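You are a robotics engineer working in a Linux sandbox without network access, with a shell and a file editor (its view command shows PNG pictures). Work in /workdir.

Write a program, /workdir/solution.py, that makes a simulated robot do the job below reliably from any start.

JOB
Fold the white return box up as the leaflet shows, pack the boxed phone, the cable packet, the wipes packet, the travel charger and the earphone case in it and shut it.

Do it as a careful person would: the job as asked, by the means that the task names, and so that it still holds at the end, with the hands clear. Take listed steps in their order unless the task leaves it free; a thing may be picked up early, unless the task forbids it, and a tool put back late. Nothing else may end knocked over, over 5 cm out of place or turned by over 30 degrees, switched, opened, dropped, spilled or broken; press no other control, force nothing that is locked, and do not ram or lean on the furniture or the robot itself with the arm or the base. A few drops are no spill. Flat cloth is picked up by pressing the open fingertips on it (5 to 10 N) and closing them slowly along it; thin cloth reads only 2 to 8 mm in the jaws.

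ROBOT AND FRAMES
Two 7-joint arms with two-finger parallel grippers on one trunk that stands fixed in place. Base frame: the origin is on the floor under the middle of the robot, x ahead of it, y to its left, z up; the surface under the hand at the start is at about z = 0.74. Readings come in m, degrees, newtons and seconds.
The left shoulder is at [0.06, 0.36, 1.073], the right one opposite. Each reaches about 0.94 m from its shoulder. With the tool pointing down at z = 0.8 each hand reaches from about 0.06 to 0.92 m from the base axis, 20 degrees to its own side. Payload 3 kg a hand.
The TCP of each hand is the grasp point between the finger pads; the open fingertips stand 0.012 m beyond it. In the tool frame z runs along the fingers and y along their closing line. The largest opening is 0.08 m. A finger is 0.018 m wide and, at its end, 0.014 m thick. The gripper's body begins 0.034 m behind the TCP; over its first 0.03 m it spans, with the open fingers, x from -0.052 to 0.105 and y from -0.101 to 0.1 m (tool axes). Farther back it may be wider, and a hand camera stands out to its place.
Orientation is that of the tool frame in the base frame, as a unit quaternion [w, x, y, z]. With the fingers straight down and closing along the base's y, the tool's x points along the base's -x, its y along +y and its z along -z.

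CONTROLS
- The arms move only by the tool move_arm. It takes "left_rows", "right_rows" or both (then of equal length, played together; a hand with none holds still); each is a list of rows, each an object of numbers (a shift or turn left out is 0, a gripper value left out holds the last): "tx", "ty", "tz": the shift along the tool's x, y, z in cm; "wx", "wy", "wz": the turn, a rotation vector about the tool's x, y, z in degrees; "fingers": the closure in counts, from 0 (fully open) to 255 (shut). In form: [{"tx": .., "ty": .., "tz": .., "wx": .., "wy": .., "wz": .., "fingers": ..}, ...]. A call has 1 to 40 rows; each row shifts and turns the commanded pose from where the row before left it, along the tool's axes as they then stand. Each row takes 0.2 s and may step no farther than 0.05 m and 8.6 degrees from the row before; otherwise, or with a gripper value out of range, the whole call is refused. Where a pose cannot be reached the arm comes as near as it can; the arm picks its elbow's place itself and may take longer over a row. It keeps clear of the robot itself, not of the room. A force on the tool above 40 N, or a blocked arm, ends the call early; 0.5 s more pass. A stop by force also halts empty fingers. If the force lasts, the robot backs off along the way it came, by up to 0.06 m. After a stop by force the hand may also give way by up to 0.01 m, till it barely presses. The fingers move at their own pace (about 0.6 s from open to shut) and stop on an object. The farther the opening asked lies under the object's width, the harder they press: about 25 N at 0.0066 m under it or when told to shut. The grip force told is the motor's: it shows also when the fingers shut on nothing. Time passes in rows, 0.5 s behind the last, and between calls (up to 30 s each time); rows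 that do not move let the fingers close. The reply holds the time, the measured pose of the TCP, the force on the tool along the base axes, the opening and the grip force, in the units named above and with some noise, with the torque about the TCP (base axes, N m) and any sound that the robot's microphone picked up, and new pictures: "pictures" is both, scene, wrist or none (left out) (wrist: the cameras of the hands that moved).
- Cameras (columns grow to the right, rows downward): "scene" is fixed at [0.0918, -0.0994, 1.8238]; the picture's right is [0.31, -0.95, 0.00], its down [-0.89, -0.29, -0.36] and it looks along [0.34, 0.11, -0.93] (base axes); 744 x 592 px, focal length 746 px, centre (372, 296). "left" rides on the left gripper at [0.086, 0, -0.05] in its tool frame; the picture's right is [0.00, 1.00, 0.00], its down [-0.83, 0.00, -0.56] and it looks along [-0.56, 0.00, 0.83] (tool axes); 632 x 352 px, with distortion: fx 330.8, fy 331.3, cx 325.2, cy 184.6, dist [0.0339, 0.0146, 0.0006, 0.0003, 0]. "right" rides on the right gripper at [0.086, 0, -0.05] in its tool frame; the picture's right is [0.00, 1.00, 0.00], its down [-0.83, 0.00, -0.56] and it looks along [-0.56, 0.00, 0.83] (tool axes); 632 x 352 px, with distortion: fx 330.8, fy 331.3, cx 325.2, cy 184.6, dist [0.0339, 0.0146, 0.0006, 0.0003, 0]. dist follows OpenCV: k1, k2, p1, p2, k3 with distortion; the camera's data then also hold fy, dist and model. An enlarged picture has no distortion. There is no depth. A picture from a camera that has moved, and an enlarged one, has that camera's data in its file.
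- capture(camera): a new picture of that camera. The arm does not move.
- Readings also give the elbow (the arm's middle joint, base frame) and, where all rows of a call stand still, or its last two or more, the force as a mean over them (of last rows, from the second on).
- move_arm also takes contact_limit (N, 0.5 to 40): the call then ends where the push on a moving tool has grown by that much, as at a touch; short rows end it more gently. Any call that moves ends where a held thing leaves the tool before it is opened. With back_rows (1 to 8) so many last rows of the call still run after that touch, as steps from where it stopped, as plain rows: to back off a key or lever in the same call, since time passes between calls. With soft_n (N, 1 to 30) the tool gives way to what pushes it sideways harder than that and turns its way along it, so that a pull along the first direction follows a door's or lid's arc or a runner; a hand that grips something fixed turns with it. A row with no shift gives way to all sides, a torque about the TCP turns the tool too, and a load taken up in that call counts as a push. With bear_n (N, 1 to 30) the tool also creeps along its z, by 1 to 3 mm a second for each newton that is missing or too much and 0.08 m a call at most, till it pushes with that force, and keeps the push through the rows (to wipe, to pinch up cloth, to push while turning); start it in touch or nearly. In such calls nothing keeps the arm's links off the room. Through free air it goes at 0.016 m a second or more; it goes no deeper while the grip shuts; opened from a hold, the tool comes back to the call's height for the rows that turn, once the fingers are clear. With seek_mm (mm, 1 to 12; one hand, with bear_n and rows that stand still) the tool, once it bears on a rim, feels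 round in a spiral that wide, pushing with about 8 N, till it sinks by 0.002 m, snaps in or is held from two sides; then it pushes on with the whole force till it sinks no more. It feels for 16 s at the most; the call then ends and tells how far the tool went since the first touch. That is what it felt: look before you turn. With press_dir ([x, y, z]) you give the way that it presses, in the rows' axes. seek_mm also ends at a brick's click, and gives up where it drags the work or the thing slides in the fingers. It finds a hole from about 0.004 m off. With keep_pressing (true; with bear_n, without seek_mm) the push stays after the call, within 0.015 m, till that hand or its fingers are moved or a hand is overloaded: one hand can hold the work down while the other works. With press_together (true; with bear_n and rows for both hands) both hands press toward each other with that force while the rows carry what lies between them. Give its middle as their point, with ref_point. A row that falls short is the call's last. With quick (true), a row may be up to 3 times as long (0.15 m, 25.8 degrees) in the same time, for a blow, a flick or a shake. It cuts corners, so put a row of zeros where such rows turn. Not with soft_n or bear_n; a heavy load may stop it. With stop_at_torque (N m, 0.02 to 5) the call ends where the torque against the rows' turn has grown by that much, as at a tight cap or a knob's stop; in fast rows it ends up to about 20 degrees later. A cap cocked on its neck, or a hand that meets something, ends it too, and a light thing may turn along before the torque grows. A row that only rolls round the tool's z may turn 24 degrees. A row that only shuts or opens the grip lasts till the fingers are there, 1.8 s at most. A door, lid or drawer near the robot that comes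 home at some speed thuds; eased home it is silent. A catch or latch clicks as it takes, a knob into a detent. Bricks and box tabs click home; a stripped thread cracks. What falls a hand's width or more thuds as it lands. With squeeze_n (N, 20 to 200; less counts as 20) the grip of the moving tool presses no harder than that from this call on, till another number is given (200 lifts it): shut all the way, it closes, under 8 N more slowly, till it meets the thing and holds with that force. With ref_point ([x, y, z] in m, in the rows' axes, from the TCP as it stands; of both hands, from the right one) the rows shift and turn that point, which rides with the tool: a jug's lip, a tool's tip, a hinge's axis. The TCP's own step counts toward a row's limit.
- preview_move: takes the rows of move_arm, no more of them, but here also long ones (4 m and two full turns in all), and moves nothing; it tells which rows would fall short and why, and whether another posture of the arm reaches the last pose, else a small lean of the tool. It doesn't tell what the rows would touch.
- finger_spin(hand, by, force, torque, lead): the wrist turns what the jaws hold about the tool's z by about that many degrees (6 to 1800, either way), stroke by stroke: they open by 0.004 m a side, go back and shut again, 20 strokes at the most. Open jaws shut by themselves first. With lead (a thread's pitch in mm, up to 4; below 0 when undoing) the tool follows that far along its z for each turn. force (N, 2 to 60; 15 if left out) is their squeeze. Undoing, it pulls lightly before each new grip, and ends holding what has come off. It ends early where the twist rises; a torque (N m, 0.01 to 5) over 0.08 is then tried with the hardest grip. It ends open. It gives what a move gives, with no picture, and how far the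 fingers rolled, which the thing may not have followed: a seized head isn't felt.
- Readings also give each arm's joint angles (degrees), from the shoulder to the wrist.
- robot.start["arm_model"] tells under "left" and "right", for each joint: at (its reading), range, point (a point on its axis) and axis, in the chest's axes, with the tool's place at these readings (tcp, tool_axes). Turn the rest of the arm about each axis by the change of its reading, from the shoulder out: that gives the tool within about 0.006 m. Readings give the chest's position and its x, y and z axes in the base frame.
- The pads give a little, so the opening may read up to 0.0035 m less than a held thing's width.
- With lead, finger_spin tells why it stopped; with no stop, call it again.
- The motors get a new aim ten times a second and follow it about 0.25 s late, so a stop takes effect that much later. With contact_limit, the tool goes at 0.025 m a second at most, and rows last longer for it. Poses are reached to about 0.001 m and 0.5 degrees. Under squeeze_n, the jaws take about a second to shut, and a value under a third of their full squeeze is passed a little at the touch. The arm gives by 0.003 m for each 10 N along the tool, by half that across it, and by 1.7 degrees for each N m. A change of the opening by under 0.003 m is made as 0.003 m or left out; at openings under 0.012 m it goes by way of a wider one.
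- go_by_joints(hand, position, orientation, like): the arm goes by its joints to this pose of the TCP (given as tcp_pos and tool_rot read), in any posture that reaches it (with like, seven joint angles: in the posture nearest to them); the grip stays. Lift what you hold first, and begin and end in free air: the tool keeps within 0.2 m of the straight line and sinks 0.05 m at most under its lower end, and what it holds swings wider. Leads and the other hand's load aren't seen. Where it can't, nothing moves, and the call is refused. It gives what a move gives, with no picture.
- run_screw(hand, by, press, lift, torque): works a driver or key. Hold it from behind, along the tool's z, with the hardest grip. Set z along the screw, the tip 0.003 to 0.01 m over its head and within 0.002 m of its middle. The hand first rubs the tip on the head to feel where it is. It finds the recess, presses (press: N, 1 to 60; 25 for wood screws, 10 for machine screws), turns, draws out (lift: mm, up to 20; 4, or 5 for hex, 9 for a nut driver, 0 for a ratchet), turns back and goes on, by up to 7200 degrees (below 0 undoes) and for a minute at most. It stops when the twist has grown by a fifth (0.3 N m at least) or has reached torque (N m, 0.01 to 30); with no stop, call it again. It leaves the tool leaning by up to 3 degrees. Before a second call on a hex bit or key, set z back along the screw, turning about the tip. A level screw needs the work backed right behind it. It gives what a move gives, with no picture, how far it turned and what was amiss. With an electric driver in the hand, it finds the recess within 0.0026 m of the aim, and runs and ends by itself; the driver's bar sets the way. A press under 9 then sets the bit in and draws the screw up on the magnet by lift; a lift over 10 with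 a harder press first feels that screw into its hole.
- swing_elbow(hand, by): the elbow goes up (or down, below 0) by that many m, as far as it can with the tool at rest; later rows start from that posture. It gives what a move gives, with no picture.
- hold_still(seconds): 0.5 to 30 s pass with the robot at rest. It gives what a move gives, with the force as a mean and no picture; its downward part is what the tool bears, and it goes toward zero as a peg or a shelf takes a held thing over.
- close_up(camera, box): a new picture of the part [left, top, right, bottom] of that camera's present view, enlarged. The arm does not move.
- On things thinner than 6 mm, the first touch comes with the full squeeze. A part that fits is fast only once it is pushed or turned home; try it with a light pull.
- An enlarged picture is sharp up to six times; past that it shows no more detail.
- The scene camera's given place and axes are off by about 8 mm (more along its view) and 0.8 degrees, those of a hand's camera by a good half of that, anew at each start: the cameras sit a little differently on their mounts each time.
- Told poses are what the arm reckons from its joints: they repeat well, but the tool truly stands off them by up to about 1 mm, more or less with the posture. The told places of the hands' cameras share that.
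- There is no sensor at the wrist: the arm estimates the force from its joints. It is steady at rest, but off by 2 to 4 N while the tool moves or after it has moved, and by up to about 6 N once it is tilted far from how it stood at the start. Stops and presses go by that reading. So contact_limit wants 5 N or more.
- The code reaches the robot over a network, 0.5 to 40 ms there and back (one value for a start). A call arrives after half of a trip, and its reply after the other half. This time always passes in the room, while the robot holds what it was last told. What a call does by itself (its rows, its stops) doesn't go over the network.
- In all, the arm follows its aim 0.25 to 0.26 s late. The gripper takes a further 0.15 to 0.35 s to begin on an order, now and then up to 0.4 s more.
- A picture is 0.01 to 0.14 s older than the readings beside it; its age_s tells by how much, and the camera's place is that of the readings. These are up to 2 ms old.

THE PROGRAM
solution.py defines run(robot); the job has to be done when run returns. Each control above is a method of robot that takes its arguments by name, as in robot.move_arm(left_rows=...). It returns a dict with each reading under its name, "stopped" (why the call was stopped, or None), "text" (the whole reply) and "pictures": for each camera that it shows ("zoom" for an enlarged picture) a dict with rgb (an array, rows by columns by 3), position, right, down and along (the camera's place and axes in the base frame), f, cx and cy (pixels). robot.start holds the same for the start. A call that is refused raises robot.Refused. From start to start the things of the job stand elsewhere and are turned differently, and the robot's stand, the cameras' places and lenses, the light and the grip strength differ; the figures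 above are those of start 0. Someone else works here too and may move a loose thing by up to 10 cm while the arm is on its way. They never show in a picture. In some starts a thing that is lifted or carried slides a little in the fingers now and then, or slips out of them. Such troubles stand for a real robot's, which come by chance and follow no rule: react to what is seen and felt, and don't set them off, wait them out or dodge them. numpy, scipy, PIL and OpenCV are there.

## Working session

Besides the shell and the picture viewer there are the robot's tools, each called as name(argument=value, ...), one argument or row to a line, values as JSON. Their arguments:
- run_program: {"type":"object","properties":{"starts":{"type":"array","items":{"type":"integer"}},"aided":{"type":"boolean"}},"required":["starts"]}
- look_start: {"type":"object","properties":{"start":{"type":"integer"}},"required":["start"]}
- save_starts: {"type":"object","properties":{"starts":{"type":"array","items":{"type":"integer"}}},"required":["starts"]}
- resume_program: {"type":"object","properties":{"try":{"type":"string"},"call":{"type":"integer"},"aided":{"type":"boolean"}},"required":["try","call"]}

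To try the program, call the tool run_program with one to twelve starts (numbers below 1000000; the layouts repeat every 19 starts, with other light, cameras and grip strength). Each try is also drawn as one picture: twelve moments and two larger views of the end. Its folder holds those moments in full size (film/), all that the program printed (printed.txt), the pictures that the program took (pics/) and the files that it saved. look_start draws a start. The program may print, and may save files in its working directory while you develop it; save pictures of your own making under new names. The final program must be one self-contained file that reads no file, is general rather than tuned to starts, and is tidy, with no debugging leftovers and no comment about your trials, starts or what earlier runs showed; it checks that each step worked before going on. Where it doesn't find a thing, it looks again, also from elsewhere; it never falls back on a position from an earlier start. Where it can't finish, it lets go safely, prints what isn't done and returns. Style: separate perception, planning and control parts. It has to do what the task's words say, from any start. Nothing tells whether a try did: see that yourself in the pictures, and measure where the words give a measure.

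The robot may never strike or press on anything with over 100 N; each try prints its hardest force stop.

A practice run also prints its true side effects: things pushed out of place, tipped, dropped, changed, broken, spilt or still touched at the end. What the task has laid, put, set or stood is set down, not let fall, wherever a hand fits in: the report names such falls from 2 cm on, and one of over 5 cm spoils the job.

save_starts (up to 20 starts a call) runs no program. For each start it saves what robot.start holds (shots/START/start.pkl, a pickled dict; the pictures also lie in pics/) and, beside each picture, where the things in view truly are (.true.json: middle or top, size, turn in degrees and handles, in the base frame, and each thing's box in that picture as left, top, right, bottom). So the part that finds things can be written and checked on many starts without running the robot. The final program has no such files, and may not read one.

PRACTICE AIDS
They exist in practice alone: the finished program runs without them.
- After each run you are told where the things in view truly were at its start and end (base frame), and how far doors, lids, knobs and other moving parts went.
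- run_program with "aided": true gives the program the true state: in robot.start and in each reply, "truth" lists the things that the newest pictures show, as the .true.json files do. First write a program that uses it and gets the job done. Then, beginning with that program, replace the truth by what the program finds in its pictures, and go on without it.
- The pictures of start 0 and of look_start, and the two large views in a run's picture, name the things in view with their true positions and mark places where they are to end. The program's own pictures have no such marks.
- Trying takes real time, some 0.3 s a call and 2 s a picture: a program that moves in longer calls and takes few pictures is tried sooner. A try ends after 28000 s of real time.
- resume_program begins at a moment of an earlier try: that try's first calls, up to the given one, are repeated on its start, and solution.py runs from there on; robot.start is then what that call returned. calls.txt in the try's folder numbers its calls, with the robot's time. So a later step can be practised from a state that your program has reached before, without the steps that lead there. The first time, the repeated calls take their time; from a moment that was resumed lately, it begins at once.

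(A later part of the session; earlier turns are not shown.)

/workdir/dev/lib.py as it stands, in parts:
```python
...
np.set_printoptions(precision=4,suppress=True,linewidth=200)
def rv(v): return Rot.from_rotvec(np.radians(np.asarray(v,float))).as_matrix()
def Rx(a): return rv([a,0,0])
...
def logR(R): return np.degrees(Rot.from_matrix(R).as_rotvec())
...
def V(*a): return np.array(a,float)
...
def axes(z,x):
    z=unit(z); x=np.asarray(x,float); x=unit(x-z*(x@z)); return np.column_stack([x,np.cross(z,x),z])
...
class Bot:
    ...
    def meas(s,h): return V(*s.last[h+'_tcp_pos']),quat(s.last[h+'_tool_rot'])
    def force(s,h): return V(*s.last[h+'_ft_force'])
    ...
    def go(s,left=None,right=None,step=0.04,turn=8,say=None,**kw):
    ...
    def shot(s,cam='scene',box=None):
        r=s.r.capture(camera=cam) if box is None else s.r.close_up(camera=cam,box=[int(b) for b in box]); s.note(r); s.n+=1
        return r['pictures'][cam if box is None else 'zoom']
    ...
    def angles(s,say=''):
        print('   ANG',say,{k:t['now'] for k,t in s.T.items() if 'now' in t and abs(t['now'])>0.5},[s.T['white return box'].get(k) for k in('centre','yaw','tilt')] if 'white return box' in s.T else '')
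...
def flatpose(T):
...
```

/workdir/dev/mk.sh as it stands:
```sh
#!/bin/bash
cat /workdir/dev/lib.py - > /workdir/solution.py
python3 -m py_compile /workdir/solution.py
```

run_program(
  starts=[8,27,46,65],
  aided=true,
)

```text
start 8: the program ran to its end; ended at 26 s after 31 calls; force stops 2, the hardest at 40 N; side effects: none; picture: runs/016_start8/film.png
truly, at the start (base frame, m): white return box middle [0.502, -0.014, 0.741], turned 177.0 degrees; boxed phone middle [0.452, 0.429, 0.748], turned -30.0 degrees; white return box inside top [0.502, -0.015, 0.743], turned 177.0 degrees; cable packet middle [0.37, 0.25, 0.75], turned -161.0 degrees; wipes packet middle [0.507, -0.411, 0.749], turned -101.0 degrees; travel charger middle [0.595, -0.471, 0.751], turned -32.0 degrees; earphone case middle [0.358, -0.402, 0.751], turned -89.0 degrees; white return box lid flap middle [0.484, -0.323, 0.741], turned to 0.0 degrees (shut 90.0, open 0.0); white return box lid middle [0.49, -0.225, 0.741], turned to 0.0 degrees (shut 90.0, open 0.0); white return box left lid wing middle [0.607, -0.235, 0.741], turned to 0.0 degrees (shut 90.0, open 0.0); white return box right front ear middle [0.381, 0.101, 0.741], turned to -0.0 degrees (shut 90.0, open 0.0); white return box right side middle [0.374, -0.006, 0.741], turned to 0.0 degrees (shut 90.0, open 0.0); white return box front wall middle [0.509, 0.094, 0.741], turned to -0.0 degrees (shut 90.0, open 0.0); white return box wall top middle [0.51, 0.124, 0.741], turned to -0.0 degrees (shut 90.0, open 0.0); white return box inner wall middle [0.512, 0.153, 0.741], turned to -0.0 degrees (shut 90.0, open 0.0); white return box right lid wing middle [0.372, -0.221, 0.741], turned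 to 0.0 degrees (shut 90.0, open 0.0)
truly, at the end (base frame, m): white return box middle [0.499, -0.016, 0.741], turned 177.0 degrees; white return box inside top [0.499, -0.017, 0.743], turned 177.0 degrees; cable packet middle [0.37, 0.25, 0.75], turned -161.0 degrees; wipes packet middle [0.507, -0.411, 0.749], turned -101.0 degrees; travel charger middle [0.595, -0.471, 0.751], turned -32.0 degrees; earphone case middle [0.358, -0.402, 0.751], turned -89.0 degrees; white return box left side middle [0.627, -0.023, 0.742], turned to 0.2 degrees (shut 90.0, open 0.0); white return box left front ear middle [0.633, 0.084, 0.742], turned to 0.5 degrees (shut 90.0, open 0.0); white return box left back ear middle [0.621, -0.131, 0.742], turned to 0.5 degrees (shut 90.0, open 0.0); white return box front wall middle [0.505, 0.092, 0.742], turned to 0.0 degrees (shut 90.0, open 0.0); white return box back wall middle [0.493, -0.124, 0.741], turned to 0.0 degrees (shut 90.0, open 0.0); white return box wall top middle [0.507, 0.122, 0.742], turned to -0.0 degrees (shut 90.0, open 0.0); white return box inner wall middle [0.509, 0.151, 0.742], turned to -0.0 degrees (shut 90.0, open 0.0); white return box left lid wing middle [0.604, -0.237, 0.742], turned to 0.3 degrees (shut 90.0, open 0.0); leaflet middle [0.867, -0.074, 0.873], turned -91.0 degrees; white return box lid middle [0.487, -0.227, 0.741], turned to 0.0 degrees (shut 90.0, open 0.0)
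truly, parts that move: white return box lid flap turns from 90 (shut) to 0 (open) degrees: 0 at the start, 0 to 0 on the way, 0 at the end; white return box lid turns from 90 (shut) to 0 (open) degrees: 0 at the start, -0.1 to 0 on the way, 0 at the end; white return box left lid wing turns from 90 (shut) to 0 (open) degrees: 0 at the start, 0 to 0.3 on the way, 0.3 at the end; white return box right front ear turns from 90 (shut) to 0 (open) degrees: -0 at the start, -0 to 0.3 on the way, 0.3 at the end; white return box right side turns from 90 (shut) to 0 (open) degrees: 0 at the start, 0 to 0.3 on the way, 0.3 at the end; white return box front wall turns from 90 (shut) to 0 (open) degrees: -0 at the start, -0 to 0.2 on the way, 0 at the end; white return box wall top turns from 90 (shut) to 0 (open) degrees: -0 at the start, -0 to -0 on the way, -0 at the end; white return box inner wall turns from 90 (shut) to 0 (open) degrees: -0 at the start, -0 to -0 on the way, -0 at the end
s F [ 7.264  -4.2807 28.4   ] T [-0.3406  0.5109  0.    ] w 0.066 0.0 err [-0.9  0.8 -1.2] [0.1 0.8 0.3]   ANG  {} [[0.502, -0.014, 0.741], 177.0, 0]
 z 0.7538
[6] t=6.7  stopped in row 1 (left hand): the force on the tool passed its limit at 40 N (the readings are from after the stop); the commanded pose is now the measured one
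      left p [ 0.379  -0.0071  0.7542] err mm [ 1.6 -0.9 -0.8] deg [-0.1 -1.   0.3] F [-0.5 -1.3  1.1] w 0.0586 q [41.4, 28.5, 5.2, 137.6, -17.5, 13.1, -30.1]
grip F [0.4228 1.3271 1.1   ] T [-0.2983 -0.0376 -0.11  ] w 0.0586 0.0 err [0. 0. 0.] [0. 0. 0.]   ANG  {} [[0.504, -0.014, 0.741], 176.0, 0]
10 F [ 0.9513  0.8574 -0.2   ] T [-0.1914  0.1891 -0.24  ] w 0.0617 0.0 err [-0.2  0.   0. ] [-0.1 -0.1 -0.2]   ANG  {} [[0.505, -0.014, 0.741], 176.0, 0]
20 F [-0.9043  0.047   0.1   ] T [-0.145  -0.0887 -0.23  ] w 0.0617 0.0 err [-0.6  0.1  0.3] [-0.1 -0.  -0.3]   ANG  {} [[0.505, -0.014, 0.741], 176.0, 0]
29 F [ 0.693 -1.562  1.1  ] T [-0.1938 -0.1116 -0.1   ] w 0.0614 0.1 err [-0.6  0.4  0.6] [-0.1  0.1 -0. ]   ANG  {} [[0.505, -0.014, 0.741], 176.0, 0]
rel F [-0.6048 -1.6384 -1.2   ] T [ 0.1098 -0.1638 -0.05  ] w 0.08 0.1 err [-1.1 -0.4 -1.1] [ 0. -0. -0.]   ANG  {} [[0.51, -0.015, 0.741], 176.0, 0]
press F [10.2941 -8.1093 27.3   ] T [-0.1773  0.1198 -0.19  ] w 0.0663 0.0 err [-1.7  0.5  0. ] [0.  0.7 0.3]   ANG  {} [[0.51, -0.015, 0.741], 176.0, 0]
 z 0.755
[21] t=19.5  stopped in row 1 (left hand): the force on the tool passed its limit at 40 N (the readings are from after the stop); the commanded pose is now the measured one
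      left p [ 0.6326 -0.0222  0.7553] err mm [ 5.6 -1.3  0.3] deg [-0.2 -0.8 -0. ] F [ 1.  -0.2 -1. ] w 0.0158 q [22.1, 51.6, 13.2, 90.4, -15.8, 39.9, -50.7]
grip F [-1.01    0.1409 -1.    ] T [-0.2325 -0.3042 -0.22  ] w 0.0158 0.0 err [0. 0. 0.] [0. 0. 0.]   ANG  {} [[0.504, -0.016, 0.741], 176.0, 0]
10 F [-1.4505  0.8162 -0.5   ] T [-0.1621 -0.1398 -0.2   ] w 0.0161 0.1 err [-0.9 -0.2 -0.4] [0.4 0.1 0.2]   ANG  {} [[0.504, -0.016, 0.741], 176.0, 0]
20 F [ 1.4328  1.1862 -2.5   ] T [-0.2085  0.138  -0.14  ] w 0.0161 0.0 err [-0.9 -0.3  0. ] [ 0.4 -0.   0.4]   ANG  {} [[0.504, -0.016, 0.741], 176.0, 0]
29 F [ 0.5108  3.2356 -2.    ] T [-0.3494  0.1497 -0.09  ] w 0.0161 0.1 err [-0.7  0.2 -0.3] [ 0.1  0.  -0. ]   ANG  {} [[0.504, -0.016, 0.741], 176.0, 0]
rel F [ 1.0511  2.5662 -3.3   ] T [-0.2143  0.2378  0.08  ] w 0.08 0.0 err [-0.2 -0.7 -0.6] [ 0.2 -0.1 -0. ]   ANG  {} [[0.499, -0.016, 0.741], 177.0, 0]

start 27: the program ran to its end; ended at 30 s after 31 calls; force stops 2, the hardest at 40 N; side effects: none; picture: runs/016_start27/film.png
truly, at the start (base frame, m): white return box middle [0.502, -0.014, 0.741], turned 177.0 degrees; boxed phone middle [0.452, 0.429, 0.748], turned -30.0 degrees; white return box inside top [0.502, -0.015, 0.743], turned 177.0 degrees; cable packet middle [0.37, 0.25, 0.75], turned -161.0 degrees; wipes packet middle [0.507, -0.411, 0.749], turned -101.0 degrees; travel charger middle [0.595, -0.471, 0.751], turned -32.0 degrees; earphone case middle [0.358, -0.402, 0.751], turned -89.0 degrees; white return box lid flap middle [0.484, -0.323, 0.741], turned to 0.0 degrees (shut 90.0, open 0.0); white return box lid middle [0.49, -0.225, 0.741], turned to 0.0 degrees (shut 90.0, open 0.0); white return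 box right lid wing middle [0.372, -0.221, 0.741], turned to 0.0 degrees (shut 90.0, open 0.0); white return box left lid wing middle [0.607, -0.235, 0.741], turned to 0.0 degrees (shut 90.0, open 0.0); white return box left front ear middle [0.636, 0.086, 0.741], turned to -0.0 degrees (shut 90.0, open 0.0); white return box back wall middle [0.496, -0.122, 0.741], turned to -0.0 degrees (shut 90.0, open 0.0); white return box right back ear middle [0.368, -0.114, 0.741], turned to 0.0 degrees (shut 90.0, open 0.0); white return box inner wall middle [0.512, 0.153, 0.741], turned to -0.0 degrees (shut 90.0, open 0.0); white return box wall top middle [0.51, 0.124, 0.741], turned to -0.0 degrees (shut 90.0, open 0.0)
truly, at the end (base frame, m): white return box middle [0.498, -0.016, 0.741], turned 177.0 degrees; white return box inside top [0.498, -0.017, 0.743], turned 177.0 degrees; wipes packet middle [0.507, -0.411, 0.749], turned -101.0 degrees; travel charger middle [0.595, -0.471, 0.751], turned -32.0 degrees; earphone case middle [0.358, -0.402, 0.751], turned -89.0 degrees; white return box left side middle [0.626, -0.022, 0.742], turned to 1.3 degrees (shut 90.0, open 0.0); white return box left back ear middle [0.62, -0.13, 0.742], turned to 0.2 degrees (shut 90.0, open 0.0); white return box front wall middle [0.503, 0.093, 0.742], turned to 0.0 degrees (shut 90.0, open 0.0); white return box back wall middle [0.492, -0.124, 0.741], turned to 0.0 degrees (shut 90.0, open 0.0); white return box wall top middle [0.505, 0.122, 0.742], turned to 0.0 degrees (shut 90.0, open 0.0); white return box inner wall middle [0.506, 0.152, 0.742], turned to -0.0 degrees (shut 90.0, open 0.0); white return box lid flap middle [0.481, -0.325, 0.741], turned to 0.0 degrees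 (shut 90.0, open 0.0); white return box left lid wing middle [0.604, -0.236, 0.742], turned to 0.0 degrees (shut 90.0, open 0.0); leaflet middle [0.867, -0.074, 0.873], turned -91.0 degrees; white return box lid middle [0.487, -0.227, 0.742], turned to -0.0 degrees (shut 90.0, open 0.0); white return box right side middle [0.37, -0.009, 0.742], turned to 0.5 degrees (shut 90.0, open 0.0)
truly, parts that move: white return box lid flap turns from 90 (shut) to 0 (open) degrees: 0 at the start, 0 to 0 on the way, 0 at the end; white return box lid turns from 90 (shut) to 0 (open) degrees: 0 at the start, 0 to 0 on the way, -0 at the end; white return box right lid wing turns from 90 (shut) to 0 (open) degrees: 0 at the start, 0 to 0.1 on the way, 0.1 at the end; white return box left lid wing turns from 90 (shut) to 0 (open) degrees: 0 at the start, 0 to 0 on the way, 0 at the end; white return box left front ear turns from 90 (shut) to 0 (open) degrees: -0 at the start, -0 to -0 on the way, 0 at the end; white return box back wall turns from 90 (shut) to 0 (open) degrees: -0 at the start, -0 to 0.1 on the way, 0 at the end; white return box right back ear turns from 90 (shut) to 0 (open) degrees: 0 at the start, 0 to 0.1 on the way, 0.1 at the end; white return box inner wall turns from 90 (shut) to 0 (open) degrees: -0 at the start, -0 to -0 on the way, -0 at the end
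w 0.0752 0.1 err [-0.5  0.8 -0.9] [0.  0.7 0.1]   ANG  {} [[0.502, -0.014, 0.741], 177.0, 0]
 z 0.7541
[6] t=6.6  stopped in row 1 (left hand): the force on the tool passed its limit at 40 N (the readings are from after the stop); the commanded pose is now the measured one
      left p [ 0.3829 -0.0075  0.7542] err mm [ 1.1 -1.  -0.8] deg [-0.2 -1.   0.3] F [-1.2 -0.8  0.4] w 0.0703 q [32.0, 29.6, 12.4, 136.2, -29.3, 14.9, -22.0]
grip F [1.151 0.869 0.4  ] T [0.0658 0.074  0.27  ] w 0.0703 0.1 err [0. 0. 0.] [0. 0. 0.]   ANG  {} [[0.502, -0.014, 0.741], 177.0, 0]
10 F [ 1.7557 -0.8986  1.    ] T [0.1169 0.2272 0.14  ] w 0.0702 0.4 err [-0.4 -0.1 -0. ] [-0.1 -0.2 -0.2]   ANG  {} [[0.503, -0.014, 0.741], 177.0, 0]
20 F [ 0.6048 -0.0646  2.5   ] T [0.0188 0.1914 0.06  ] w 0.07 0.0 err [-0.6 -0.1  0.2] [-0.  -0.3 -0.2]   ANG  {} [[0.503, -0.014, 0.741], 177.0, 0]
29 F [1.9614 0.7163 2.4   ] T [-0.0969  0.2848 -0.01  ] w 0.0699 0.0 err [-0.3  0.2  0.2] [ 0.1 -0.2 -0.1]   ANG  {} [[0.503, -0.014, 0.741], 177.0, 0]
rel F [ 0.1938  0.1116 -2.2   ] T [ 0.2572 -0.1151  0.01  ] w 0.0799 0.0 err [-0.6 -0.4 -1. ] [ 0. -0. -0.]   ANG  {} [[0.505, -0.015, 0.741], 176.0, 0]
press F [ 9.3247 -5.2622 26.9   ] T [-0.1145 -0.4375  0.16  ] w 0.0767 3.5 err [-0.8  0.2 -1.1] [ 0.  -0.6  0.1]   ANG  {} [[0.505, -0.015, 0.741], 176.0, 0]
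 z 0.7539
grip F [-3.9402  0.5699 23.    ] T [ 0.0669 -0.6272  0.36  ] w 0.0589 17.9 err [-5.8  0.5 -0.8] [ 0.  -0.6  0.1]   ANG  {} [[0.503, -0.015, 0.741], 177.0, 0]
[23] t=25.1  stopped in row 3 (left hand): the force on the tool passed its limit at 40 N (the readings are from after the stop); the commanded pose is now the measured one
      left p [ 0.6188 -0.0211  0.7588] err mm [-0.7 -0.6 -4.3] deg [-0.2  1.9 -0.2] F [-1.3 -1.2  4. ] w 0.0326 q [19.5, 48.4, 15.7, 98.6, -29.3, 30.7, -39.2]
10 F [1.2274 1.2742 4.    ] T [ 0.1374 -0.1222  0.24  ] w 0.0326 0.4 err [0. 0. 0.] [0. 0. 0.]   ANG  {'left side': 1.3} [[0.502, -0.015, 0.741], 177.0, 0]
20 F [-0.3052  1.7852  1.1   ] T [-0.1973  0.1186  0.29  ] w 0.0356 0.0 err [-1.1  0.1 -1.2] [-0.2  0.7  0. ]   ANG  {'left side': 1.3} [[0.501, -0.015, 0.741], 177.0, 0]
29 F [ 2.0317 -0.4817  1.1   ] T [ 0.2231 -0.047   0.2   ] w 0.0356 0.0 err [-0.2 -0.1 -1. ] [-0.2  0.8  0.2]   ANG  {'left side': 1.3} [[0.501, -0.015, 0.741], 177.0, 0]
rel F [2.3019 0.0351 0.6   ] T [ 0.1409 -0.0118  0.22  ] w 0.08 0.0 err [ 0.9  0.  -1.1] [-0.3  0.7  0.3]   ANG  {'left side': 1.3} [[0.498, -0.016, 0.741], 177.0, 0]

start 46: the program ran to its end; ended at 33 s after 31 calls; force stops 3, the hardest at 40 N; side effects: none; picture: runs/016_start46/film.png
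truly, at the start (base frame, m): white return box middle [0.502, -0.014, 0.741], turned 177.0 degrees; boxed phone middle [0.452, 0.429, 0.748], turned -30.0 degrees; white return box inside top [0.502, -0.015, 0.743], turned 177.0 degrees; cable packet middle [0.37, 0.25, 0.75], turned -161.0 degrees; wipes packet middle [0.507, -0.411, 0.749], turned -101.0 degrees; travel charger middle [0.595, -0.47, 0.751], turned -32.0 degrees; earphone case middle [0.358, -0.402, 0.751], turned -89.0 degrees; white return box lid flap middle [0.484, -0.323, 0.741], turned to 0.0 degrees (shut 90.0, open 0.0); white return box left lid wing middle [0.607, -0.235, 0.741], turned to 0.0 degrees (shut 90.0, open 0.0); white return box right front ear middle [0.381, 0.101, 0.741], turned to -0.0 degrees (shut 90.0, open 0.0); white return box right side middle [0.374, -0.006, 0.741], turned to 0.0 degrees (shut 90.0, open 0.0); white return box lid middle [0.49, -0.224, 0.741], turned to 0.0 degrees (shut 90.0, open 0.0); white return box front wall middle [0.509, 0.095, 0.741], turned to -0.0 degrees (shut 90.0, open 0.0); white return box wall top middle [0.51, 0.124, 0.741], turned to -0.0 degrees (shut 90.0, open 0.0); white return box inner wall middle [0.512, 0.154, 0.741], turned to -0.0 degrees (shut 90.0, open 0.0); white return box right back ear middle [0.368, -0.113, 0.741], turned to 0.0 degrees (shut 90.0, open 0.0)
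truly, at the end (base frame, m): white return box middle [0.481, -0.019, 0.741], turned 179.0 degrees; boxed phone middle [0.452, 0.429, 0.748], turned -30.0 degrees; white return box inside top [0.481, -0.021, 0.743], turned 179.0 degrees; cable packet middle [0.37, 0.25, 0.75], turned -161.0 degrees; wipes packet middle [0.507, -0.411, 0.749], turned -101.0 degrees; travel charger middle [0.595, -0.47, 0.751], turned -32.0 degrees; earphone case middle [0.358, -0.402, 0.751], turned -89.0 degrees; white return box left side middle [0.609, -0.021, 0.742], turned to 0.6 degrees (shut 90.0, open 0.0); white return box left front ear middle [0.611, 0.086, 0.742], turned to 0.6 degrees (shut 90.0, open 0.0); white return box left back ear middle [0.607, -0.129, 0.742], turned to 1.0 degrees (shut 90.0, open 0.0); white return box front wall middle [0.483, 0.089, 0.742], turned to 0.2 degrees (shut 90.0, open 0.0); white return box back wall middle [0.479, -0.128, 0.742], turned to 0.0 degrees (shut 90.0, open 0.0); white return box wall top middle [0.483, 0.119, 0.742], turned to -0.0 degrees (shut 90.0, open 0.0); white return box inner wall middle [0.483, 0.148, 0.742], turned to -0.0 degrees (shut 90.0, open 0.0); white return box left lid wing middle [0.595, -0.236, 0.742], turned to 0.2 degrees (shut 90.0, open 0.0); leaflet middle [0.867, -0.073, 0.873], turned -91.0 degrees
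truly, parts that move: white return box lid flap turns from 90 (shut) to 0 (open) degrees: 0 at the start, 0 to 0 on the way, 0 at the end; white return box left lid wing turns from 90 (shut) to 0 (open) degrees: 0 at the start, 0 to 0.2 on the way, 0.2 at the end; white return box right front ear turns from 90 (shut) to 0 (open) degrees: -0 at the start, -0 to 0.3 on the way, 0.3 at the end; white return box right side turns from 90 (shut) to 0 (open) degrees: 0 at the start, 0 to 0.4 on the way, 0.4 at the end; white return box lid turns from 90 (shut) to 0 (open) degrees: 0 at the start, -0.1 to 0 on the way, -0 at the end; white return box front wall turns from 90 (shut) to 0 (open) degrees: -0 at the start, -0 to 0.3 on the way, 0.2 at the end; white return box wall top turns from 90 (shut) to 0 (open) degrees: -0 at the start, -0 to -0 on the way, -0 at the end; white return box inner wall turns from 90 (shut) to 0 (open) degrees: -0 at the start, -0 to -0 on the way, -0 at the end
.7 -0.3] F [-8.5  3.1 12.6] w 0.0414 q [39.6, 28.3, 7.1, 137.5, -16.3, 14.4, -31.9]
10 F [ 8.6653 -2.6025 12.6   ] T [0.1111 0.1567 0.05  ] w 0.0414 0.0 err [0. 0. 0.] [0. 0. 0.]   ANG  {} [[0.511, -0.015, 0.741], 176.0, 0]
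20 F [1.2283 1.2733 1.2   ] T [-0.1244  0.0729  0.11  ] w 0.0459 0.1 err [ 0.1 -0.  -0.7] [ 0.3  0.1 -0.3]   ANG  {} [[0.51, -0.015, 0.742], 176.0, 0]
29 F [1.5568 0.7915 2.    ] T [-0.0158  0.0993  0.11  ] w 0.0459 0.2 err [0.2 0.7 0.6] [-0.1  0.1 -0. ]   ANG  {} [[0.51, -0.015, 0.742], 176.0, 0]
[14] t=17.0  stopped in row 1 (left hand): the force on the tool passed its limit at 40 N (the readings are from after the stop); the commanded pose is now the measured one
      left p [ 0.3878 -0.0084  0.7783] err mm [-0.9 -1.5  3.9] deg [ 0.  -0.4 -0.1] F [ 0.9 -1.1  3.2] w 0.0747 q [17.2, 34.6, 25.8, 121.4, 3.1, 49.0, -54.1]
rel F [3.1657 0.6845 0.6   ] T [-0.075   0.2561  0.13  ] w 0.0692 0.0 err [-0.1 -0.8 -1.7] [ 0.1 -0.3  0.1]   ANG  {} [[0.513, -0.015, 0.741], 176.0, 0]
press F [ 8.8288 -3.6948 19.9   ] T [-0.2011  0.359   0.16  ] w 0.0655 0.2 err [ 0.1 -0.5 -0.1] [0.  0.7 0.2]   ANG  {} [[0.513, -0.015, 0.741], 176.0, 0]
 z 0.7549
grip F [-1.9098 -1.6133 20.2   ] T [-0.2853  0.0836  0.04  ] w 0.0 9.1 err [-4.2 -0.4  0. ] [0.1 0.4 0.1]   ANG  {'left front ear': 0.6, 'left back ear': 1.0} [[0.503, -0.017, 0.741], 177.0, 0]
10 F [-5.8308  0.3629  8.8   ] T [-0.1098 -0.0064  0.05  ] w 0.0 9.4 err [-3.1 -0.2 -6.4] [ 0.2 -0.2  0.1]   ANG  {'left front ear': 0.6, 'left back ear': 1.0} [[0.501, -0.017, 0.741], 177.0, 0]
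20 F [-1.3803 -0.3806  2.2   ] T [ 0.1304 -0.0025 -0.03  ] w 0.0 9.2 err [  0.1  -0.8 -10.4] [-0.1 -0.3 -0. ]   ANG  {'left front ear': 0.6, 'left back ear': 1.0} [[0.498, -0.017, 0.741], 177.0, 0]
29 F [ 0.5816  0.3342 -1.    ] T [ 0.0528 -0.047  -0.13  ] w 0.0 9.7 err [  0.6  -0.6 -12.5] [ 0.1 -0.7  0.1]   ANG  {'left front ear': 0.6, 'left back ear': 1.0} [[0.498, -0.017, 0.741], 177.0, 0]
[29] t=32.1  stopped in row 1 (left hand): the force on the tool passed its limit at 40 N (the readings are from after the stop); the commanded pose is now the measured one
      left p [ 0.6175 -0.0196  0.7753] err mm [2.1 0.4 0.9] deg [-0.3  1.2  0.1] F [ 2.5 -1.4  5. ] w 0.0707 q [47.5, 44.6, -16.1, 109.0, -36.1, 6.0, -19.7]
rel F [ 1.4092 -0.1186  1.3   ] T [ 0.081  -0.0153  0.02  ] w 0.057 0.1 err [-1.3 -0.4 -2.8] [0.  1.2 0.2]   ANG  {'left side': 0.6, 'left front ear': 0.6, 'left back ear': 1.0} [[0.481, -0.019, 0.741], 179.0, 0]

start 65: the program ran to its end; ended at 24 s after 31 calls; force stops 2, the hardest at 40 N; side effects: none; picture: runs/016_start65/film.png
truly, at the start (base frame, m): white return box middle [0.502, -0.014, 0.741], turned 177.0 degrees; boxed phone middle [0.452, 0.429, 0.748], turned -30.0 degrees; white return box inside top [0.502, -0.015, 0.743], turned 177.0 degrees; cable packet middle [0.37, 0.25, 0.75], turned -161.0 degrees; wipes packet middle [0.507, -0.411, 0.749], turned -101.0 degrees; travel charger middle [0.595, -0.471, 0.751], turned -32.0 degrees; earphone case middle [0.358, -0.402, 0.751], turned -89.0 degrees; white return box lid flap middle [0.484, -0.323, 0.741], turned to 0.0 degrees (shut 90.0, open 0.0); white return box left lid wing middle [0.607, -0.235, 0.741], turned to 0.0 degrees (shut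 90.0, open 0.0); white return box lid middle [0.49, -0.225, 0.741], turned to 0.0 degrees (shut 90.0, open 0.0); white return box right front ear middle [0.381, 0.101, 0.741], turned to -0.0 degrees (shut 90.0, open 0.0); white return box right side middle [0.374, -0.006, 0.741], turned to 0.0 degrees (shut 90.0, open 0.0); white return box left back ear middle [0.624, -0.129, 0.741], turned to 0.0 degrees (shut 90.0, open 0.0); white return box back wall middle [0.496, -0.122, 0.741], turned to -0.0 degrees (shut 90.0, open 0.0); white return box right lid wing middle [0.372, -0.221, 0.741], turned to 0.0 degrees (shut 90.0, open 0.0); white return box front wall middle [0.509, 0.094, 0.741], turned to -0.0 degrees (shut 90.0, open 0.0)
truly, at the end (base frame, m): white return box middle [0.506, -0.015, 0.742], turned 176.0 degrees; boxed phone middle [0.452, 0.429, 0.748], turned -30.0 degrees; white return box inside top [0.506, -0.017, 0.743], turned 176.0 degrees; cable packet middle [0.37, 0.25, 0.75], turned -161.0 degrees; wipes packet middle [0.507, -0.411, 0.749], turned -101.0 degrees; travel charger middle [0.595, -0.471, 0.751], turned -32.0 degrees; earphone case middle [0.358, -0.402, 0.751], turned -89.0 degrees; white return box left side middle [0.634, -0.023, 0.742], turned to 0.1 degrees (shut 90.0, open 0.0); white return box left front ear middle [0.64, 0.084, 0.742], turned to 0.2 degrees (shut 90.0, open 0.0); white return box left back ear middle [0.626, -0.131, 0.742], turned to 0.2 degrees (shut 90.0, open 0.0); white return box back wall middle [0.499, -0.123, 0.742], turned to -0.0 degrees (shut 90.0, open 0.0); white return box wall top middle [0.515, 0.123, 0.742], turned to -0.0 degrees (shut 90.0, open 0.0); white return box inner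 wall middle [0.517, 0.152, 0.742], turned to 0.0 degrees (shut 90.0, open 0.0); white return box left lid wing middle [0.609, -0.237, 0.742], turned to 0.0 degrees (shut 90.0, open 0.0); leaflet middle [0.867, -0.074, 0.873], turned -91.0 degrees; white return box right side middle [0.378, -0.007, 0.742], turned to 0.2 degrees (shut 90.0, open 0.0)
truly, parts that move: white return box lid flap turns from 90 (shut) to 0 (open) degrees: 0 at the start, 0 to 0 on the way, 0 at the end; white return box left lid wing turns from 90 (shut) to 0 (open) degrees: 0 at the start, 0 to 0 on the way, 0 at the end; white return box lid turns from 90 (shut) to 0 (open) degrees: 0 at the start, 0 to 0 on the way, -0 at the end; white return box right front ear turns from 90 (shut) to 0 (open) degrees: -0 at the start, -0 to -0 on the way, 0 at the end; white return box right side turns from 90 (shut) to 0 (open) degrees: 0 at the start, 0 to 0.3 on the way, 0.2 at the end; white return box left back ear turns from 90 (shut) to 0 (open) degrees: 0 at the start, 0 to 0.2 on the way, 0.2 at the end; white return box back wall turns from 90 (shut) to 0 (open) degrees: -0 at the start, -0 to -0 on the way, -0 at the end; white return box right lid wing turns from 90 (shut) to 0 (open) degrees: 0 at the start, 0 to 0.1 on the way, 0.1 at the end
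2173 29.1   ] T [-0.1321  0.0324  0.28  ] w 0.0792 0.0 err [-0.4  0.2 -1.4] [0.1 0.6 0.3]   ANG  {} [[0.502, -0.014, 0.741], 177.0, 0]
 z 0.7536
[6] t=6.8  stopped in row 1 (left hand): the force on the tool passed its limit at 40 N (the readings are from after the stop); the commanded pose is now the measured one
      left p [ 0.3864 -0.007   0.7541] err mm [ 1.1 -0.2 -0.9] deg [-0.2 -0.9  0.3] F [-1.3  0.5 -0.7] w 0.0703 q [41.5, 28.8, 4.8, 136.8, -14.8, 13.3, -32.9]
grip F [ 1.3269 -0.4234 -0.7   ] T [ 0.0381 -0.138   0.07  ] w 0.0703 0.3 err [0. 0. 0.] [0. 0. 0.]   ANG  {} [[0.506, -0.015, 0.741], 176.0, 0]
10 F [ 2.1321  1.2264 -0.1   ] T [-0.2942  0.063  -0.1   ] w 0.0749 0.0 err [ 1.   0.8 -0.5] [-0.2 -0.1 -0.1]   ANG  {} [[0.506, -0.015, 0.741], 176.0, 0]
20 F [0.7578 0.7454 0.3   ] T [-0.1256  0.0928 -0.11  ] w 0.0754 0.0 err [ 0.2  0.6 -0.4] [ 0.1 -0.1  0. ]   ANG  {} [[0.506, -0.015, 0.741], 176.0, 0]
29 F [ 0.3702  0.5225 -0.7   ] T [ 0.024  -0.0687 -0.1   ] w 0.0751 0.0 err [ 0.2  0.3 -0.1] [ 0.4 -0.3 -0.4]   ANG  {} [[0.506, -0.015, 0.741], 176.0, 0]
rel F [-0.2521  0.8868 -1.    ] T [ 0.0252 -0.0887 -0.01  ] w 0.0799 0.1 err [-0.5  0.7 -1.5] [ 0.1 -0.2 -0.2]   ANG  {} [[0.507, -0.015, 0.742], 176.0, 0]
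press F [11.6188 -5.1316 28.2   ] T [-0.3024  0.0324  0.23  ] w 0.079 0.0 err [-0.4  1.5 -0.2] [0.1 0.8 0.3]   ANG  {} [[0.507, -0.015, 0.741], 176.0, 0]
 z 0.7548
[21] t=18.1  stopped in row 1 (left hand): the force on the tool passed its limit at 40 N (the readings are from after the stop); the commanded pose is now the measured one
      left p [ 0.6206 -0.0221  0.7549] err mm [ 1.7 -1.7 -0.1] deg [-0.1 -0.9  0. ] F [-2.7  0.4  3.3] w 0.0672 q [23.5, 49.9, 12.0, 93.4, -14.6, 38.2, -50.4]
grip F [ 2.7187 -0.242   3.3   ] T [ 0.0534 -0.057   0.05  ] w 0.0672 0.1 err [0. 0. 0.] [0. 0. 0.]   ANG  {} [[0.506, -0.015, 0.741], 176.0, 0]
10 F [ 0.1581 -0.9925 -2.    ] T [-0.0106 -0.1609 -0.15  ] w 0.0727 0.8 err [-0.6  0.  -0.2] [ 0.5 -0.2  0.2]   ANG  {} [[0.507, -0.015, 0.741], 176.0, 0]
20 F [-2.3077  0.0656  1.2   ] T [-0.1739 -0.2806 -0.16  ] w 0.0725 0.1 err [-0.3 -0.4 -0.1] [ 0.3 -0.1  0.2]   ANG  {} [[0.507, -0.015, 0.741], 176.0, 0]
29 F [ 0.9094 -1.8501  0.6   ] T [-0.1163 -0.0669 -0.27  ] w 0.0727 0.1 err [-0.2 -0.1 -0.2] [ 0.2 -0.2  0.3]   ANG  {} [[0.507, -0.015, 0.741], 176.0, 0]
rel F [ 1.0391 -0.6405  0.4   ] T [ 0.017  -0.1192 -0.2   ] w 0.0797 0.0 err [-0.5 -0.2 -0.5] [ 0.2 -0.2  0.3]   ANG  {} [[0.506, -0.015, 0.742], 176.0, 0]
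```

```bash
cd /workdir; python3 - <<'E'
s=open('/workdir/dev/lib.py').read()
s=s.replace("def rv(v)","_p=print\ndef print(*a,**k):\n    with open('log.txt','a') as f: _p(*a,**k,file=f)\ndef rv(v)",1)
open('/workdir/dev/lib.py','w').write(s)
E
dev/mk.sh <<'E'
def run(robot):
    b=Bot(robot); b.shot('scene'); c,B=flatpose(b.T)
    W=lambda *p:c+B@V(*p); D=lambda *p:B@V(*p)
    def look(say,h='left'):
        b.shot(h); print(say,'F',np.round(B.T@b.force(h),1),'T',np.round(B.T@V(*b.last[h+'_ft_torque']),2),'w',b.last[h+'_gripper_width'],b.last[h+'_finger_force'],'err',np.round(B.T@(b.meas(h)[0]-b.cmd[h][0])*1000,1),np.round(B.T@logR(b.meas(h)[1]@b.cmd[h][1].T),1),end=''); b.angles()
    for h,s,y,edge,hinge,a,N in (('left',1,0,.1545,.1015,.010,20),('left',-1,0,.1545,.1015,.010,20),('right',1,.225,.1425,.097,.010,16),('right',-1,.225,.1425,.097,.02,20)):
        print('TRIAL',h,s,a,N)
        G=lambda w,**k:b.go(**{h:w},**k)
        R0=axes([0,0,-1],D(0,-1 if h=='left' else 1,0)); out=D(s,0,0); ax=np.cross([0,0,1],out)   # +turn about ax leans the top outward
        w=edge-hinge+a
        def pose(x,z,lam):   # lower edge of the outer pad
            R=rv(ax*lam)@R0; return W(s*x,y,z)-R@V(0,0,.0124)-rv(ax*lam)@out*w/2,R
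        G([(*pose(edge+.006,.06,3),w),pose(edge+.006,.008,3)])
        b.T={}; b.shot('scene'); b.shot(h); c=V(*b.T['white return box']['centre'][:2],.74)
        G([pose(edge+.006,.0007,3)],step=.003)
        G([pose(edge-.002,.0007,3)],step=.003); look('touch',h)
        G([pose(edge-.002,.0007-N/3000*k/4,3-2.5*min(1,k/2)) for k in (1,2,3,4)]); look('press',h)
        r=G([(None,None,0.0)]*4,squeeze_n=20); look('grip',h)
        p0,R1=b.cmd[h]; piv=p0+R1@V(0,0,.0124)-out*(w/2+.0135)+V(0,0,N/3000)
        dz=V(0,0,N/3000)
        for a0,a1 in((0,6),(6,15),(15,29)):
            r=G([(piv+rv(-ax*f)@(p0+dz-piv)-dz,rv(-ax*f)@R1) for f in np.linspace(a0,a1,4)[1:]]); look(a1,h)
        p=b.cmd[h][0]; G([(p+dz+[0,0,.001],None),(None,None,.08),(None,None),(p+[0,0,.08],None)]); look('rel',h)
        if (h,s)==('left',-1): G([(W(0,-.25,.15),R0)])
E
```

```text
(no output)
```

run_program(
  starts=[8],
  aided=true,
)

```text
start 8: the program ran to its end; ended at 74 s after 74 calls; force stops 1, the hardest at 40 N; side effects: none; picture: runs/017_start8/film.png
truly, at the start (base frame, m): white return box middle [0.502, -0.014, 0.741], turned 177.0 degrees; boxed phone middle [0.452, 0.429, 0.748], turned -30.0 degrees; white return box inside top [0.502, -0.015, 0.743], turned 177.0 degrees; cable packet middle [0.37, 0.25, 0.75], turned -161.0 degrees; wipes packet middle [0.507, -0.411, 0.749], turned -101.0 degrees; travel charger middle [0.595, -0.471, 0.751], turned -32.0 degrees; earphone case middle [0.358, -0.402, 0.751], turned -89.0 degrees; white return box lid flap middle [0.484, -0.323, 0.741], turned to 0.0 degrees (shut 90.0, open 0.0); white return box lid middle [0.49, -0.225, 0.741], turned to 0.0 degrees (shut 90.0, open 0.0); white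 return box left lid wing middle [0.607, -0.235, 0.741], turned to 0.0 degrees (shut 90.0, open 0.0); white return box right front ear middle [0.381, 0.101, 0.741], turned to -0.0 degrees (shut 90.0, open 0.0); white return box right side middle [0.374, -0.006, 0.741], turned to 0.0 degrees (shut 90.0, open 0.0); white return box front wall middle [0.509, 0.094, 0.741], turned to -0.0 degrees (shut 90.0, open 0.0); white return box wall top middle [0.51, 0.124, 0.741], turned to -0.0 degrees (shut 90.0, open 0.0); white return box inner wall middle [0.512, 0.153, 0.741], turned to -0.0 degrees (shut 90.0, open 0.0); white return box right lid wing middle [0.372, -0.221, 0.741], turned to 0.0 degrees (shut 90.0, open 0.0)
truly, at the end (base frame, m): white return box middle [0.488, -0.011, 0.742], turned 175.0 degrees; boxed phone middle [0.452, 0.429, 0.748], turned -30.0 degrees; white return box inside top [0.488, -0.013, 0.743], turned 175.0 degrees; cable packet middle [0.37, 0.25, 0.75], turned -161.0 degrees; travel charger middle [0.595, -0.471, 0.751], turned -32.0 degrees; white return box left lid wing middle [0.587, -0.235, 0.742], turned to 0.2 degrees (shut 90.0, open 0.0); white return box lid middle [0.47, -0.222, 0.741], turned to 0.0 degrees (shut 90.0, open 0.0); white return box left back ear middle [0.607, -0.129, 0.742], turned to 0.4 degrees (shut 90.0, open 0.0); white return box inner wall middle [0.503, 0.156, 0.742], turned to -0.0 degrees (shut 90.0, open 0.0); white return box lid flap middle [0.461, -0.32, 0.742], turned to 0.9 degrees (shut 90.0, open 0.0); white return box wall top middle [0.501, 0.127, 0.742], turned to -0.0 degrees (shut 90.0, open 0.0); white return box back wall middle [0.479, -0.119, 0.742], turned to -0.0 degrees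 (shut 90.0, open 0.0); white return box front wall middle [0.498, 0.097, 0.742], turned to 0.0 degrees (shut 90.0, open 0.0); white return box left front ear middle [0.625, 0.085, 0.742], turned to 0.6 degrees (shut 90.0, open 0.0); white return box right front ear middle [0.37, 0.107, 0.744], turned to 0.1 degrees (shut 90.0, open 0.0); white return box left side middle [0.616, -0.022, 0.742], turned to 0.2 degrees (shut 90.0, open 0.0)
truly, parts that move: white return box lid flap turns from 90 (shut) to 0 (open) degrees: 0 at the start, 0 to 1.1 on the way, 0.9 at the end; white return box lid turns from 90 (shut) to 0 (open) degrees: 0 at the start, -0.1 to 0.1 on the way, 0 at the end; white return box left lid wing turns from 90 (shut) to 0 (open) degrees: 0 at the start, -0.1 to 0.3 on the way, 0.2 at the end; white return box right front ear turns from 90 (shut) to 0 (open) degrees: -0 at the start, -0 to 0.1 on the way, 0.1 at the end; white return box right side turns from 90 (shut) to 0 (open) degrees: 0 at the start, 0 to 19.1 on the way, 5 at the end; white return box front wall turns from 90 (shut) to 0 (open) degrees: -0 at the start, -0 to 0.2 on the way, 0 at the end; white return box wall top turns from 90 (shut) to 0 (open) degrees: -0 at the start, -0 to -0 on the way, -0 at the end; white return box inner wall turns from 90 (shut) to 0 (open) degrees: -0 at the start, -0 to -0 on the way, -0 at the end
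```

```bash
cd /workdir; d=$(ls -dt runs/* | head -1); ls $d; cut -c1-250 $(find $d -name log.txt)
```

```text
calls.txt
film
film.png
log.txt
pics
printed.txt
solution.py
TRIAL left 1 0.01 20
touch F [ 0.6  1.3 -0.4] T [-0.24  0.16 -0.1 ] w 0.0632 0.3 err [ 0.2 -0.4  0.5] [-0.   0.2  0. ]   ANG  {} [[0.504, -0.014, 0.742], 176.0, 0]
press F [ 6.7 -3.6 18.8] T [-0.21  0.55 -0.06] w 0.0629 0.0 err [ 0.3 -0.1  7.5] [-0.   1.1 -0. ]   ANG  {} [[0.504, -0.014, 0.741], 176.0, 0]
grip F [ 6.3 -3.5 19.3] T [-0.2   0.52 -0.11] w 0.062 16.0 err [0.2 0.1 7.5] [-0.2  1.  -0. ]   ANG  {} [[0.504, -0.014, 0.741], 177.0, 0]
6 F [10.1 -3.  15.9] T [ 0.05  0.65 -0.03] w 0.0595 17.7 err [0.9 0.3 6.4] [ 0.1  1.  -0.2]   ANG  {'right side': 7.8} [[0.504, -0.014, 0.741], 177.0, 0]
15 F [10.6 -1.  17. ] T [-0.38  0.44 -0.22] w 0.0555 16.3 err [2.3 0.4 5.7] [ 0.   1.1 -0.4]   ANG  {'right side': 19.1} [[0.505, -0.014, 0.741], 177.0, 0]
29 F [ 0.6 -1.1  1. ] T [ 0.06 -0.01 -0.14] w 0.0161 0.1 err [-0.1 -0.4  0.1] [-0.1 -0.  -0. ]   ANG  {'right side': 4.6} [[0.503, -0.014, 0.741], 177.0, 0]
rel F [ 1.6 -0.8 -1.1] T [ 0.   -0.01 -0.13] w 0.0797 0.0 err [-0.5  0.2 -0.6] [-0.   0.2  0.1]   ANG  {'right side': 4.6} [[0.51, -0.016, 0.741], 177.0, 0]
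TRIAL left -1 0.01 20
touch F [-1.7  1.6 -3.1] T [-0.29 -0.17 -0.18] w 0.0626 0.2 err [-0.2  0.3  0.4] [ 0.1  0.2 -0.1]   ANG  {} [[0.508, -0.016, 0.742], 177.0, 0]
press F [ 2.9 -4.7 13. ] T [ 0.1  -0.5  -0.24] w 0.0632 0.9 err [-1.2  0.4  7.6] [ 0.  -0.6 -0. ]   ANG  {} [[0.508, -0.016, 0.741], 177.0, 0]
grip F [-3.7  0.6 13.6] T [-0.09  0.17 -0.15] w 0.0 3.7 err [-3.6  0.4  8.5] [0.1 0.4 0.3]   ANG  {'left front ear': 1.1, 'left back ear': 1.3} [[0.499, -0.016, 0.741], 177.0, 0]
6 F [-3.3  1.8  0.9] T [-0.2  -0.09 -0.12] w 0.0 2.3 err [-2.2  0.2  4.8] [0.2 0.3 0.1]   ANG  {'left front ear': 1.1, 'left back ear': 1.3} [[0.498, -0.016, 0.741], 177.0, 0]
15 F [-1.6  3.   1. ] T [-0.29 -0.07 -0.01] w 0.0 2.2 err [-0.1  0.1  0.2] [-0.  -0.1  0.1]   ANG  {'left front ear': 1.1, 'left back ear': 1.3} [[0.497, -0.016, 0.741], 177.0, 0]
29 F [ 0.2  5.1 -2.5] T [-0.58  0.11  0.07] w 0.0 2.2 err [ 0.4  0.6 -0.4] [-0.2  0.   0.1]   ANG  {'left front ear': 1.1, 'left back ear': 1.3} [[0.497, -0.016, 0.742], 177.0, 0]
rel F [ 0.6  4.  -1.3] T [-0.47  0.2   0.31] w 0.08 0.0 err [-0.1  0.4  0.3] [-0.2  0.   0.1]   ANG  {'left front ear': 1.1, 'left back ear': 1.1} [[0.492, -0.016, 0.742], 178.0, 0]
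TRIAL right 1 0.01 16
touch F [-0.7 -1.9  1.8] T [0.25 0.05 0.06] w 0.0561 0.0 err [-0.4  0.   0.1] [ 0.2 -0.1 -0.1]   ANG  {'right side': 4.7, 'left front ear': 1.1} [[0.492, -0.016, 0.742], 178.0, 0]
press F [ 4.   1.9 17. ] T [0.24 0.33 0.06] w 0.0552 0.0 err [-0.5  0.2  6.2] [-0.   1.  -0.4]   ANG  {'right side': 4.7, 'left front ear': 1.1} [[0.492, -0.016, 0.742], 178.0, 0]
grip F [ 7.5 -0.9 18.5] T [0.29 0.46 0.2 ] w 0.0387 18.3 err [ 1.5 -0.2  6.7] [-0.1  0.4  0.3]   ANG  {'right side': 4.7, 'left front ear': 1.0} [[0.494, -0.016, 0.742], 178.0, 0]
[49] t=53.5  stopped in row 3 (right hand): the force on the tool passed its limit at 40 N (the readings are from after the stop); the commanded pose is now the measured one
      right p [ 0.3704 -0.2339  0.7569] err mm [2.8 0.2 4.6] deg [-0.2 -0.8 -0. ] F [-1.4  1.7  8.2] w 0.0133 q [-0.4, 18.1, 14.3, 160.6, -26.4, 7.1, -46.8]
6 F [ 1.5 -1.6  8.2] T [ 0.17 -0.02 -0.11] w 0.0133 0.0 err [0. 0. 0.] [0. 0. 0.]   ANG  {'lid flap': 0.6, 'right side': 4.7, 'left front ear': 1.0} [[0.492, -0.016, 0.741], 178.0, 0]
15 F [-2.8 -2.1  4.3] T [ 0.11  0.22 -0.12] w 0.0139 0.4 err [-1.5  0.1  1.6] [-0.1  0.4 -0.2]   ANG  {'lid flap': 0.6, 'right side': 4.7, 'left front ear': 1.0} [[0.492, -0.016, 0.742], 178.0, 0]
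29 F [-1.  -2.2  1. ] T [0.39 0.04 0.08] w 0.0139 0.0 err [0.1 0.3 0.3] [-0.2  0.2 -0. ]   ANG  {'lid flap': 0.6, 'right side': 4.7, 'left front ear': 1.0} [[0.492, -0.016, 0.742], 178.0, 0]
rel F [-1.7 -0.8  0.3] T [ 0.16 -0.02 -0.09] w 0.0797 0.0 err [-0.1  0.6 -0.7] [-0.1  0.2 -0.1]   ANG  {'right lid wing': 0.8, 'lid flap': 1.1, 'right side': 5.0, 'left front ear': 0.6} [[0.498, -0.015, 0.742], 178.0, 0]
TRIAL right -1 0.02 20
touch F [-1.  -0.8  0.5] T [-0.04  0.05  0.04] w 0.0657 0.0 err [-1.2  1.   0.8] [-0.2 -0.1  0. ]   ANG  {'lid flap': 1.1, 'right lid wing': 0.8, 'left front ear': 0.6} [[0.495, -0.015, 0.742], 177.0, 0]
press F [-0.2  1.  15.4] T [-0.02 -0.45 -0.06] w 0.0657 0.4 err [-1.8  1.3  7.4] [-0.  -0.7 -0. ]   ANG  {'lid flap': 1.1, 'right lid wing': 0.8, 'left front ear': 0.6} [[0.495, -0.015, 0.742], 177.0, 0]
grip F [ 2.4 -0.9 18.8] T [0.27 0.04 0.11] w 0.0 9.9 err [-1.8  0.8  8.5] [-0.2  0.2 -0. ]   ANG  {'lid flap': 0.9, 'right lid wing': 0.8, 'left front ear': 0.6} [[0.49, -0.012, 0.742], 176.0, 0]
6 F [ 0.6 -2.5 10.1] T [0.11 0.15 0.02] w 0.0 9.4 err [-2.1  0.8  4. ] [-0.1  0.3 -0.2]   ANG  {'lid flap': 0.9, 'right lid wing': 0.8, 'left front ear': 0.6} [[0.49, -0.012, 0.742], 176.0, 0]
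15 F [-0.9 -1.1  0.2] T [ 0.22 -0.07  0.05] w 0.0 9.7 err [-0.2  1.3  0.4] [-0.   0.2 -0.1]   ANG  {'lid flap': 0.9, 'right lid wing': 0.8, 'left front ear': 0.6} [[0.49, -0.012, 0.742], 175.0, 0]
29 F [ 0.9 -0.5 -2.8] T [ 0.02  0.39 -0.08] w 0.0 10.3 err [-1.1  0.7  0.3] [-0.5 -0.3 -0.1]   ANG  {'lid flap': 0.9, 'right lid wing': 0.8, 'left front ear': 0.6} [[0.49, -0.012, 0.742], 175.0, 0]
rel F [-0.  -1.2 -0.5] T [0.19 0.19 0.  ] w 0.08 0.1 err [-0.6  1.3  0.6] [-0.2  0.2  0.1]   ANG  {'lid flap': 0.9, 'right lid wing': 0.8, 'left front ear': 0.6} [[0.488, -0.011, 0.742], 175.0, 0]
```

```bash
cd /workdir; cat > dev/last.sh <<'E'
#!/bin/bash
# last.sh [n] : logs of the newest run
n=$(ls runs | sort | tail -1 | cut -d_ -f1)
for d in runs/${n}_*; do echo "== $d"; cut -c1-${1:-250} $d/log.txt 2>/dev/null; tail -5 $d/printed.txt | cut -c1-300; done
E
chmod +x dev/last.sh
dev/mk.sh <<'E'
def run(robot):
    b=Bot(robot); b.shot('scene'); c,B=flatpose(b.T)
    W=lambda *p:c+B@V(*p); D=lambda *p:B@V(*p)
    def look(say,h='left'):
        b.shot(h); print(say,'F',np.round(B.T@b.force(h),1),'Ty',np.round(B.T@V(*b.last[h+'_ft_torque']),2)[1],'err',np.round(B.T@(b.meas(h)[0]-b.cmd[h][0])*1000,1),np.round(B.T@logR(b.meas(h)[1]@b.cmd[h][1].T),1)[1],end=''); b.angles()
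    for h,s,y,edge,hinge,pre,N,slow in (('left',1,0,.1545,.1015,.003,22,1),('left',-1,0,.1545,.1015,.004,22,1),('right',1,.225,.1425,.097,.004,22,0),('right',-1,.225,.1425,.097,.004,22,0)):
        print('TRIAL',h,s,pre,N)
        G=lambda w,**k:b.go(**{h:w},**k)
        R0=axes([0,0,-1],D(0,-1 if h=='left' else 1,0)); out=D(s,0,0); ax=np.cross([0,0,1],out)   # +turn about ax leans the top outward
        w=.08; r=edge-hinge
        def pose(x,z,lam,dz=0):   # lower edge of the outer pad
            R=rv(ax*lam)@R0; return W(s*x,y,z-dz)-R@V(0,0,.0124)-rv(ax*lam)@out*w/2,R
        G([(*pose(edge+.006,.06,3),w),pose(edge+.006,.008,3)])
        b.T={}; b.shot('scene'); b.shot(h); c,B=flatpose(b.T)
        G([pose(edge+.006,.0003,3)],step=.003)
        G([pose(edge-.002,.0003,3)],step=.003); look('touch',h)
        dz=N/3000
        G([pose(edge-.002,.0003,3-1.5*min(1,k/2),dz*k/4) for k in (1,2,3,4)]); look('press',h)
        def arc(t,k):
            z=.0003+r*np.sin(np.radians(t)); lam=-np.degrees(np.arcsin((z-.003)/(w+(.0135 if z>.003 else 0))))-.5
            return pose(hinge-.002+r*np.cos(np.radians(t))-k,z,lam,dz)
        G([arc(0,pre*k/3) for k in (1,2,3)]); look('pre',h)
        if slow:
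            for a0,a1 in((0,6),(6,15),(15,30),(30,50)):
                G([arc(t,pre+.002*min(1,t/10)) for t in np.linspace(a0,a1,4)[1:]]); look(a1,h)
        else:
            G([arc(t,pre+.002*min(1,t/10)) for t in (2,4,7,10,14,19,25,32,40,50)]); look(50,h)
        p=b.cmd[h][0]; G([(p+[0,0,dz+.003]+out*.004,None),(p+[0,0,.02]+out*.02,None),(p+[0,0,.08]+out*.02,None)],step=.01); look('rel',h)
        if (h,s)==('left',-1): G([(W(0,-.25,.15),R0)])
E
```

```text
(no output)
```

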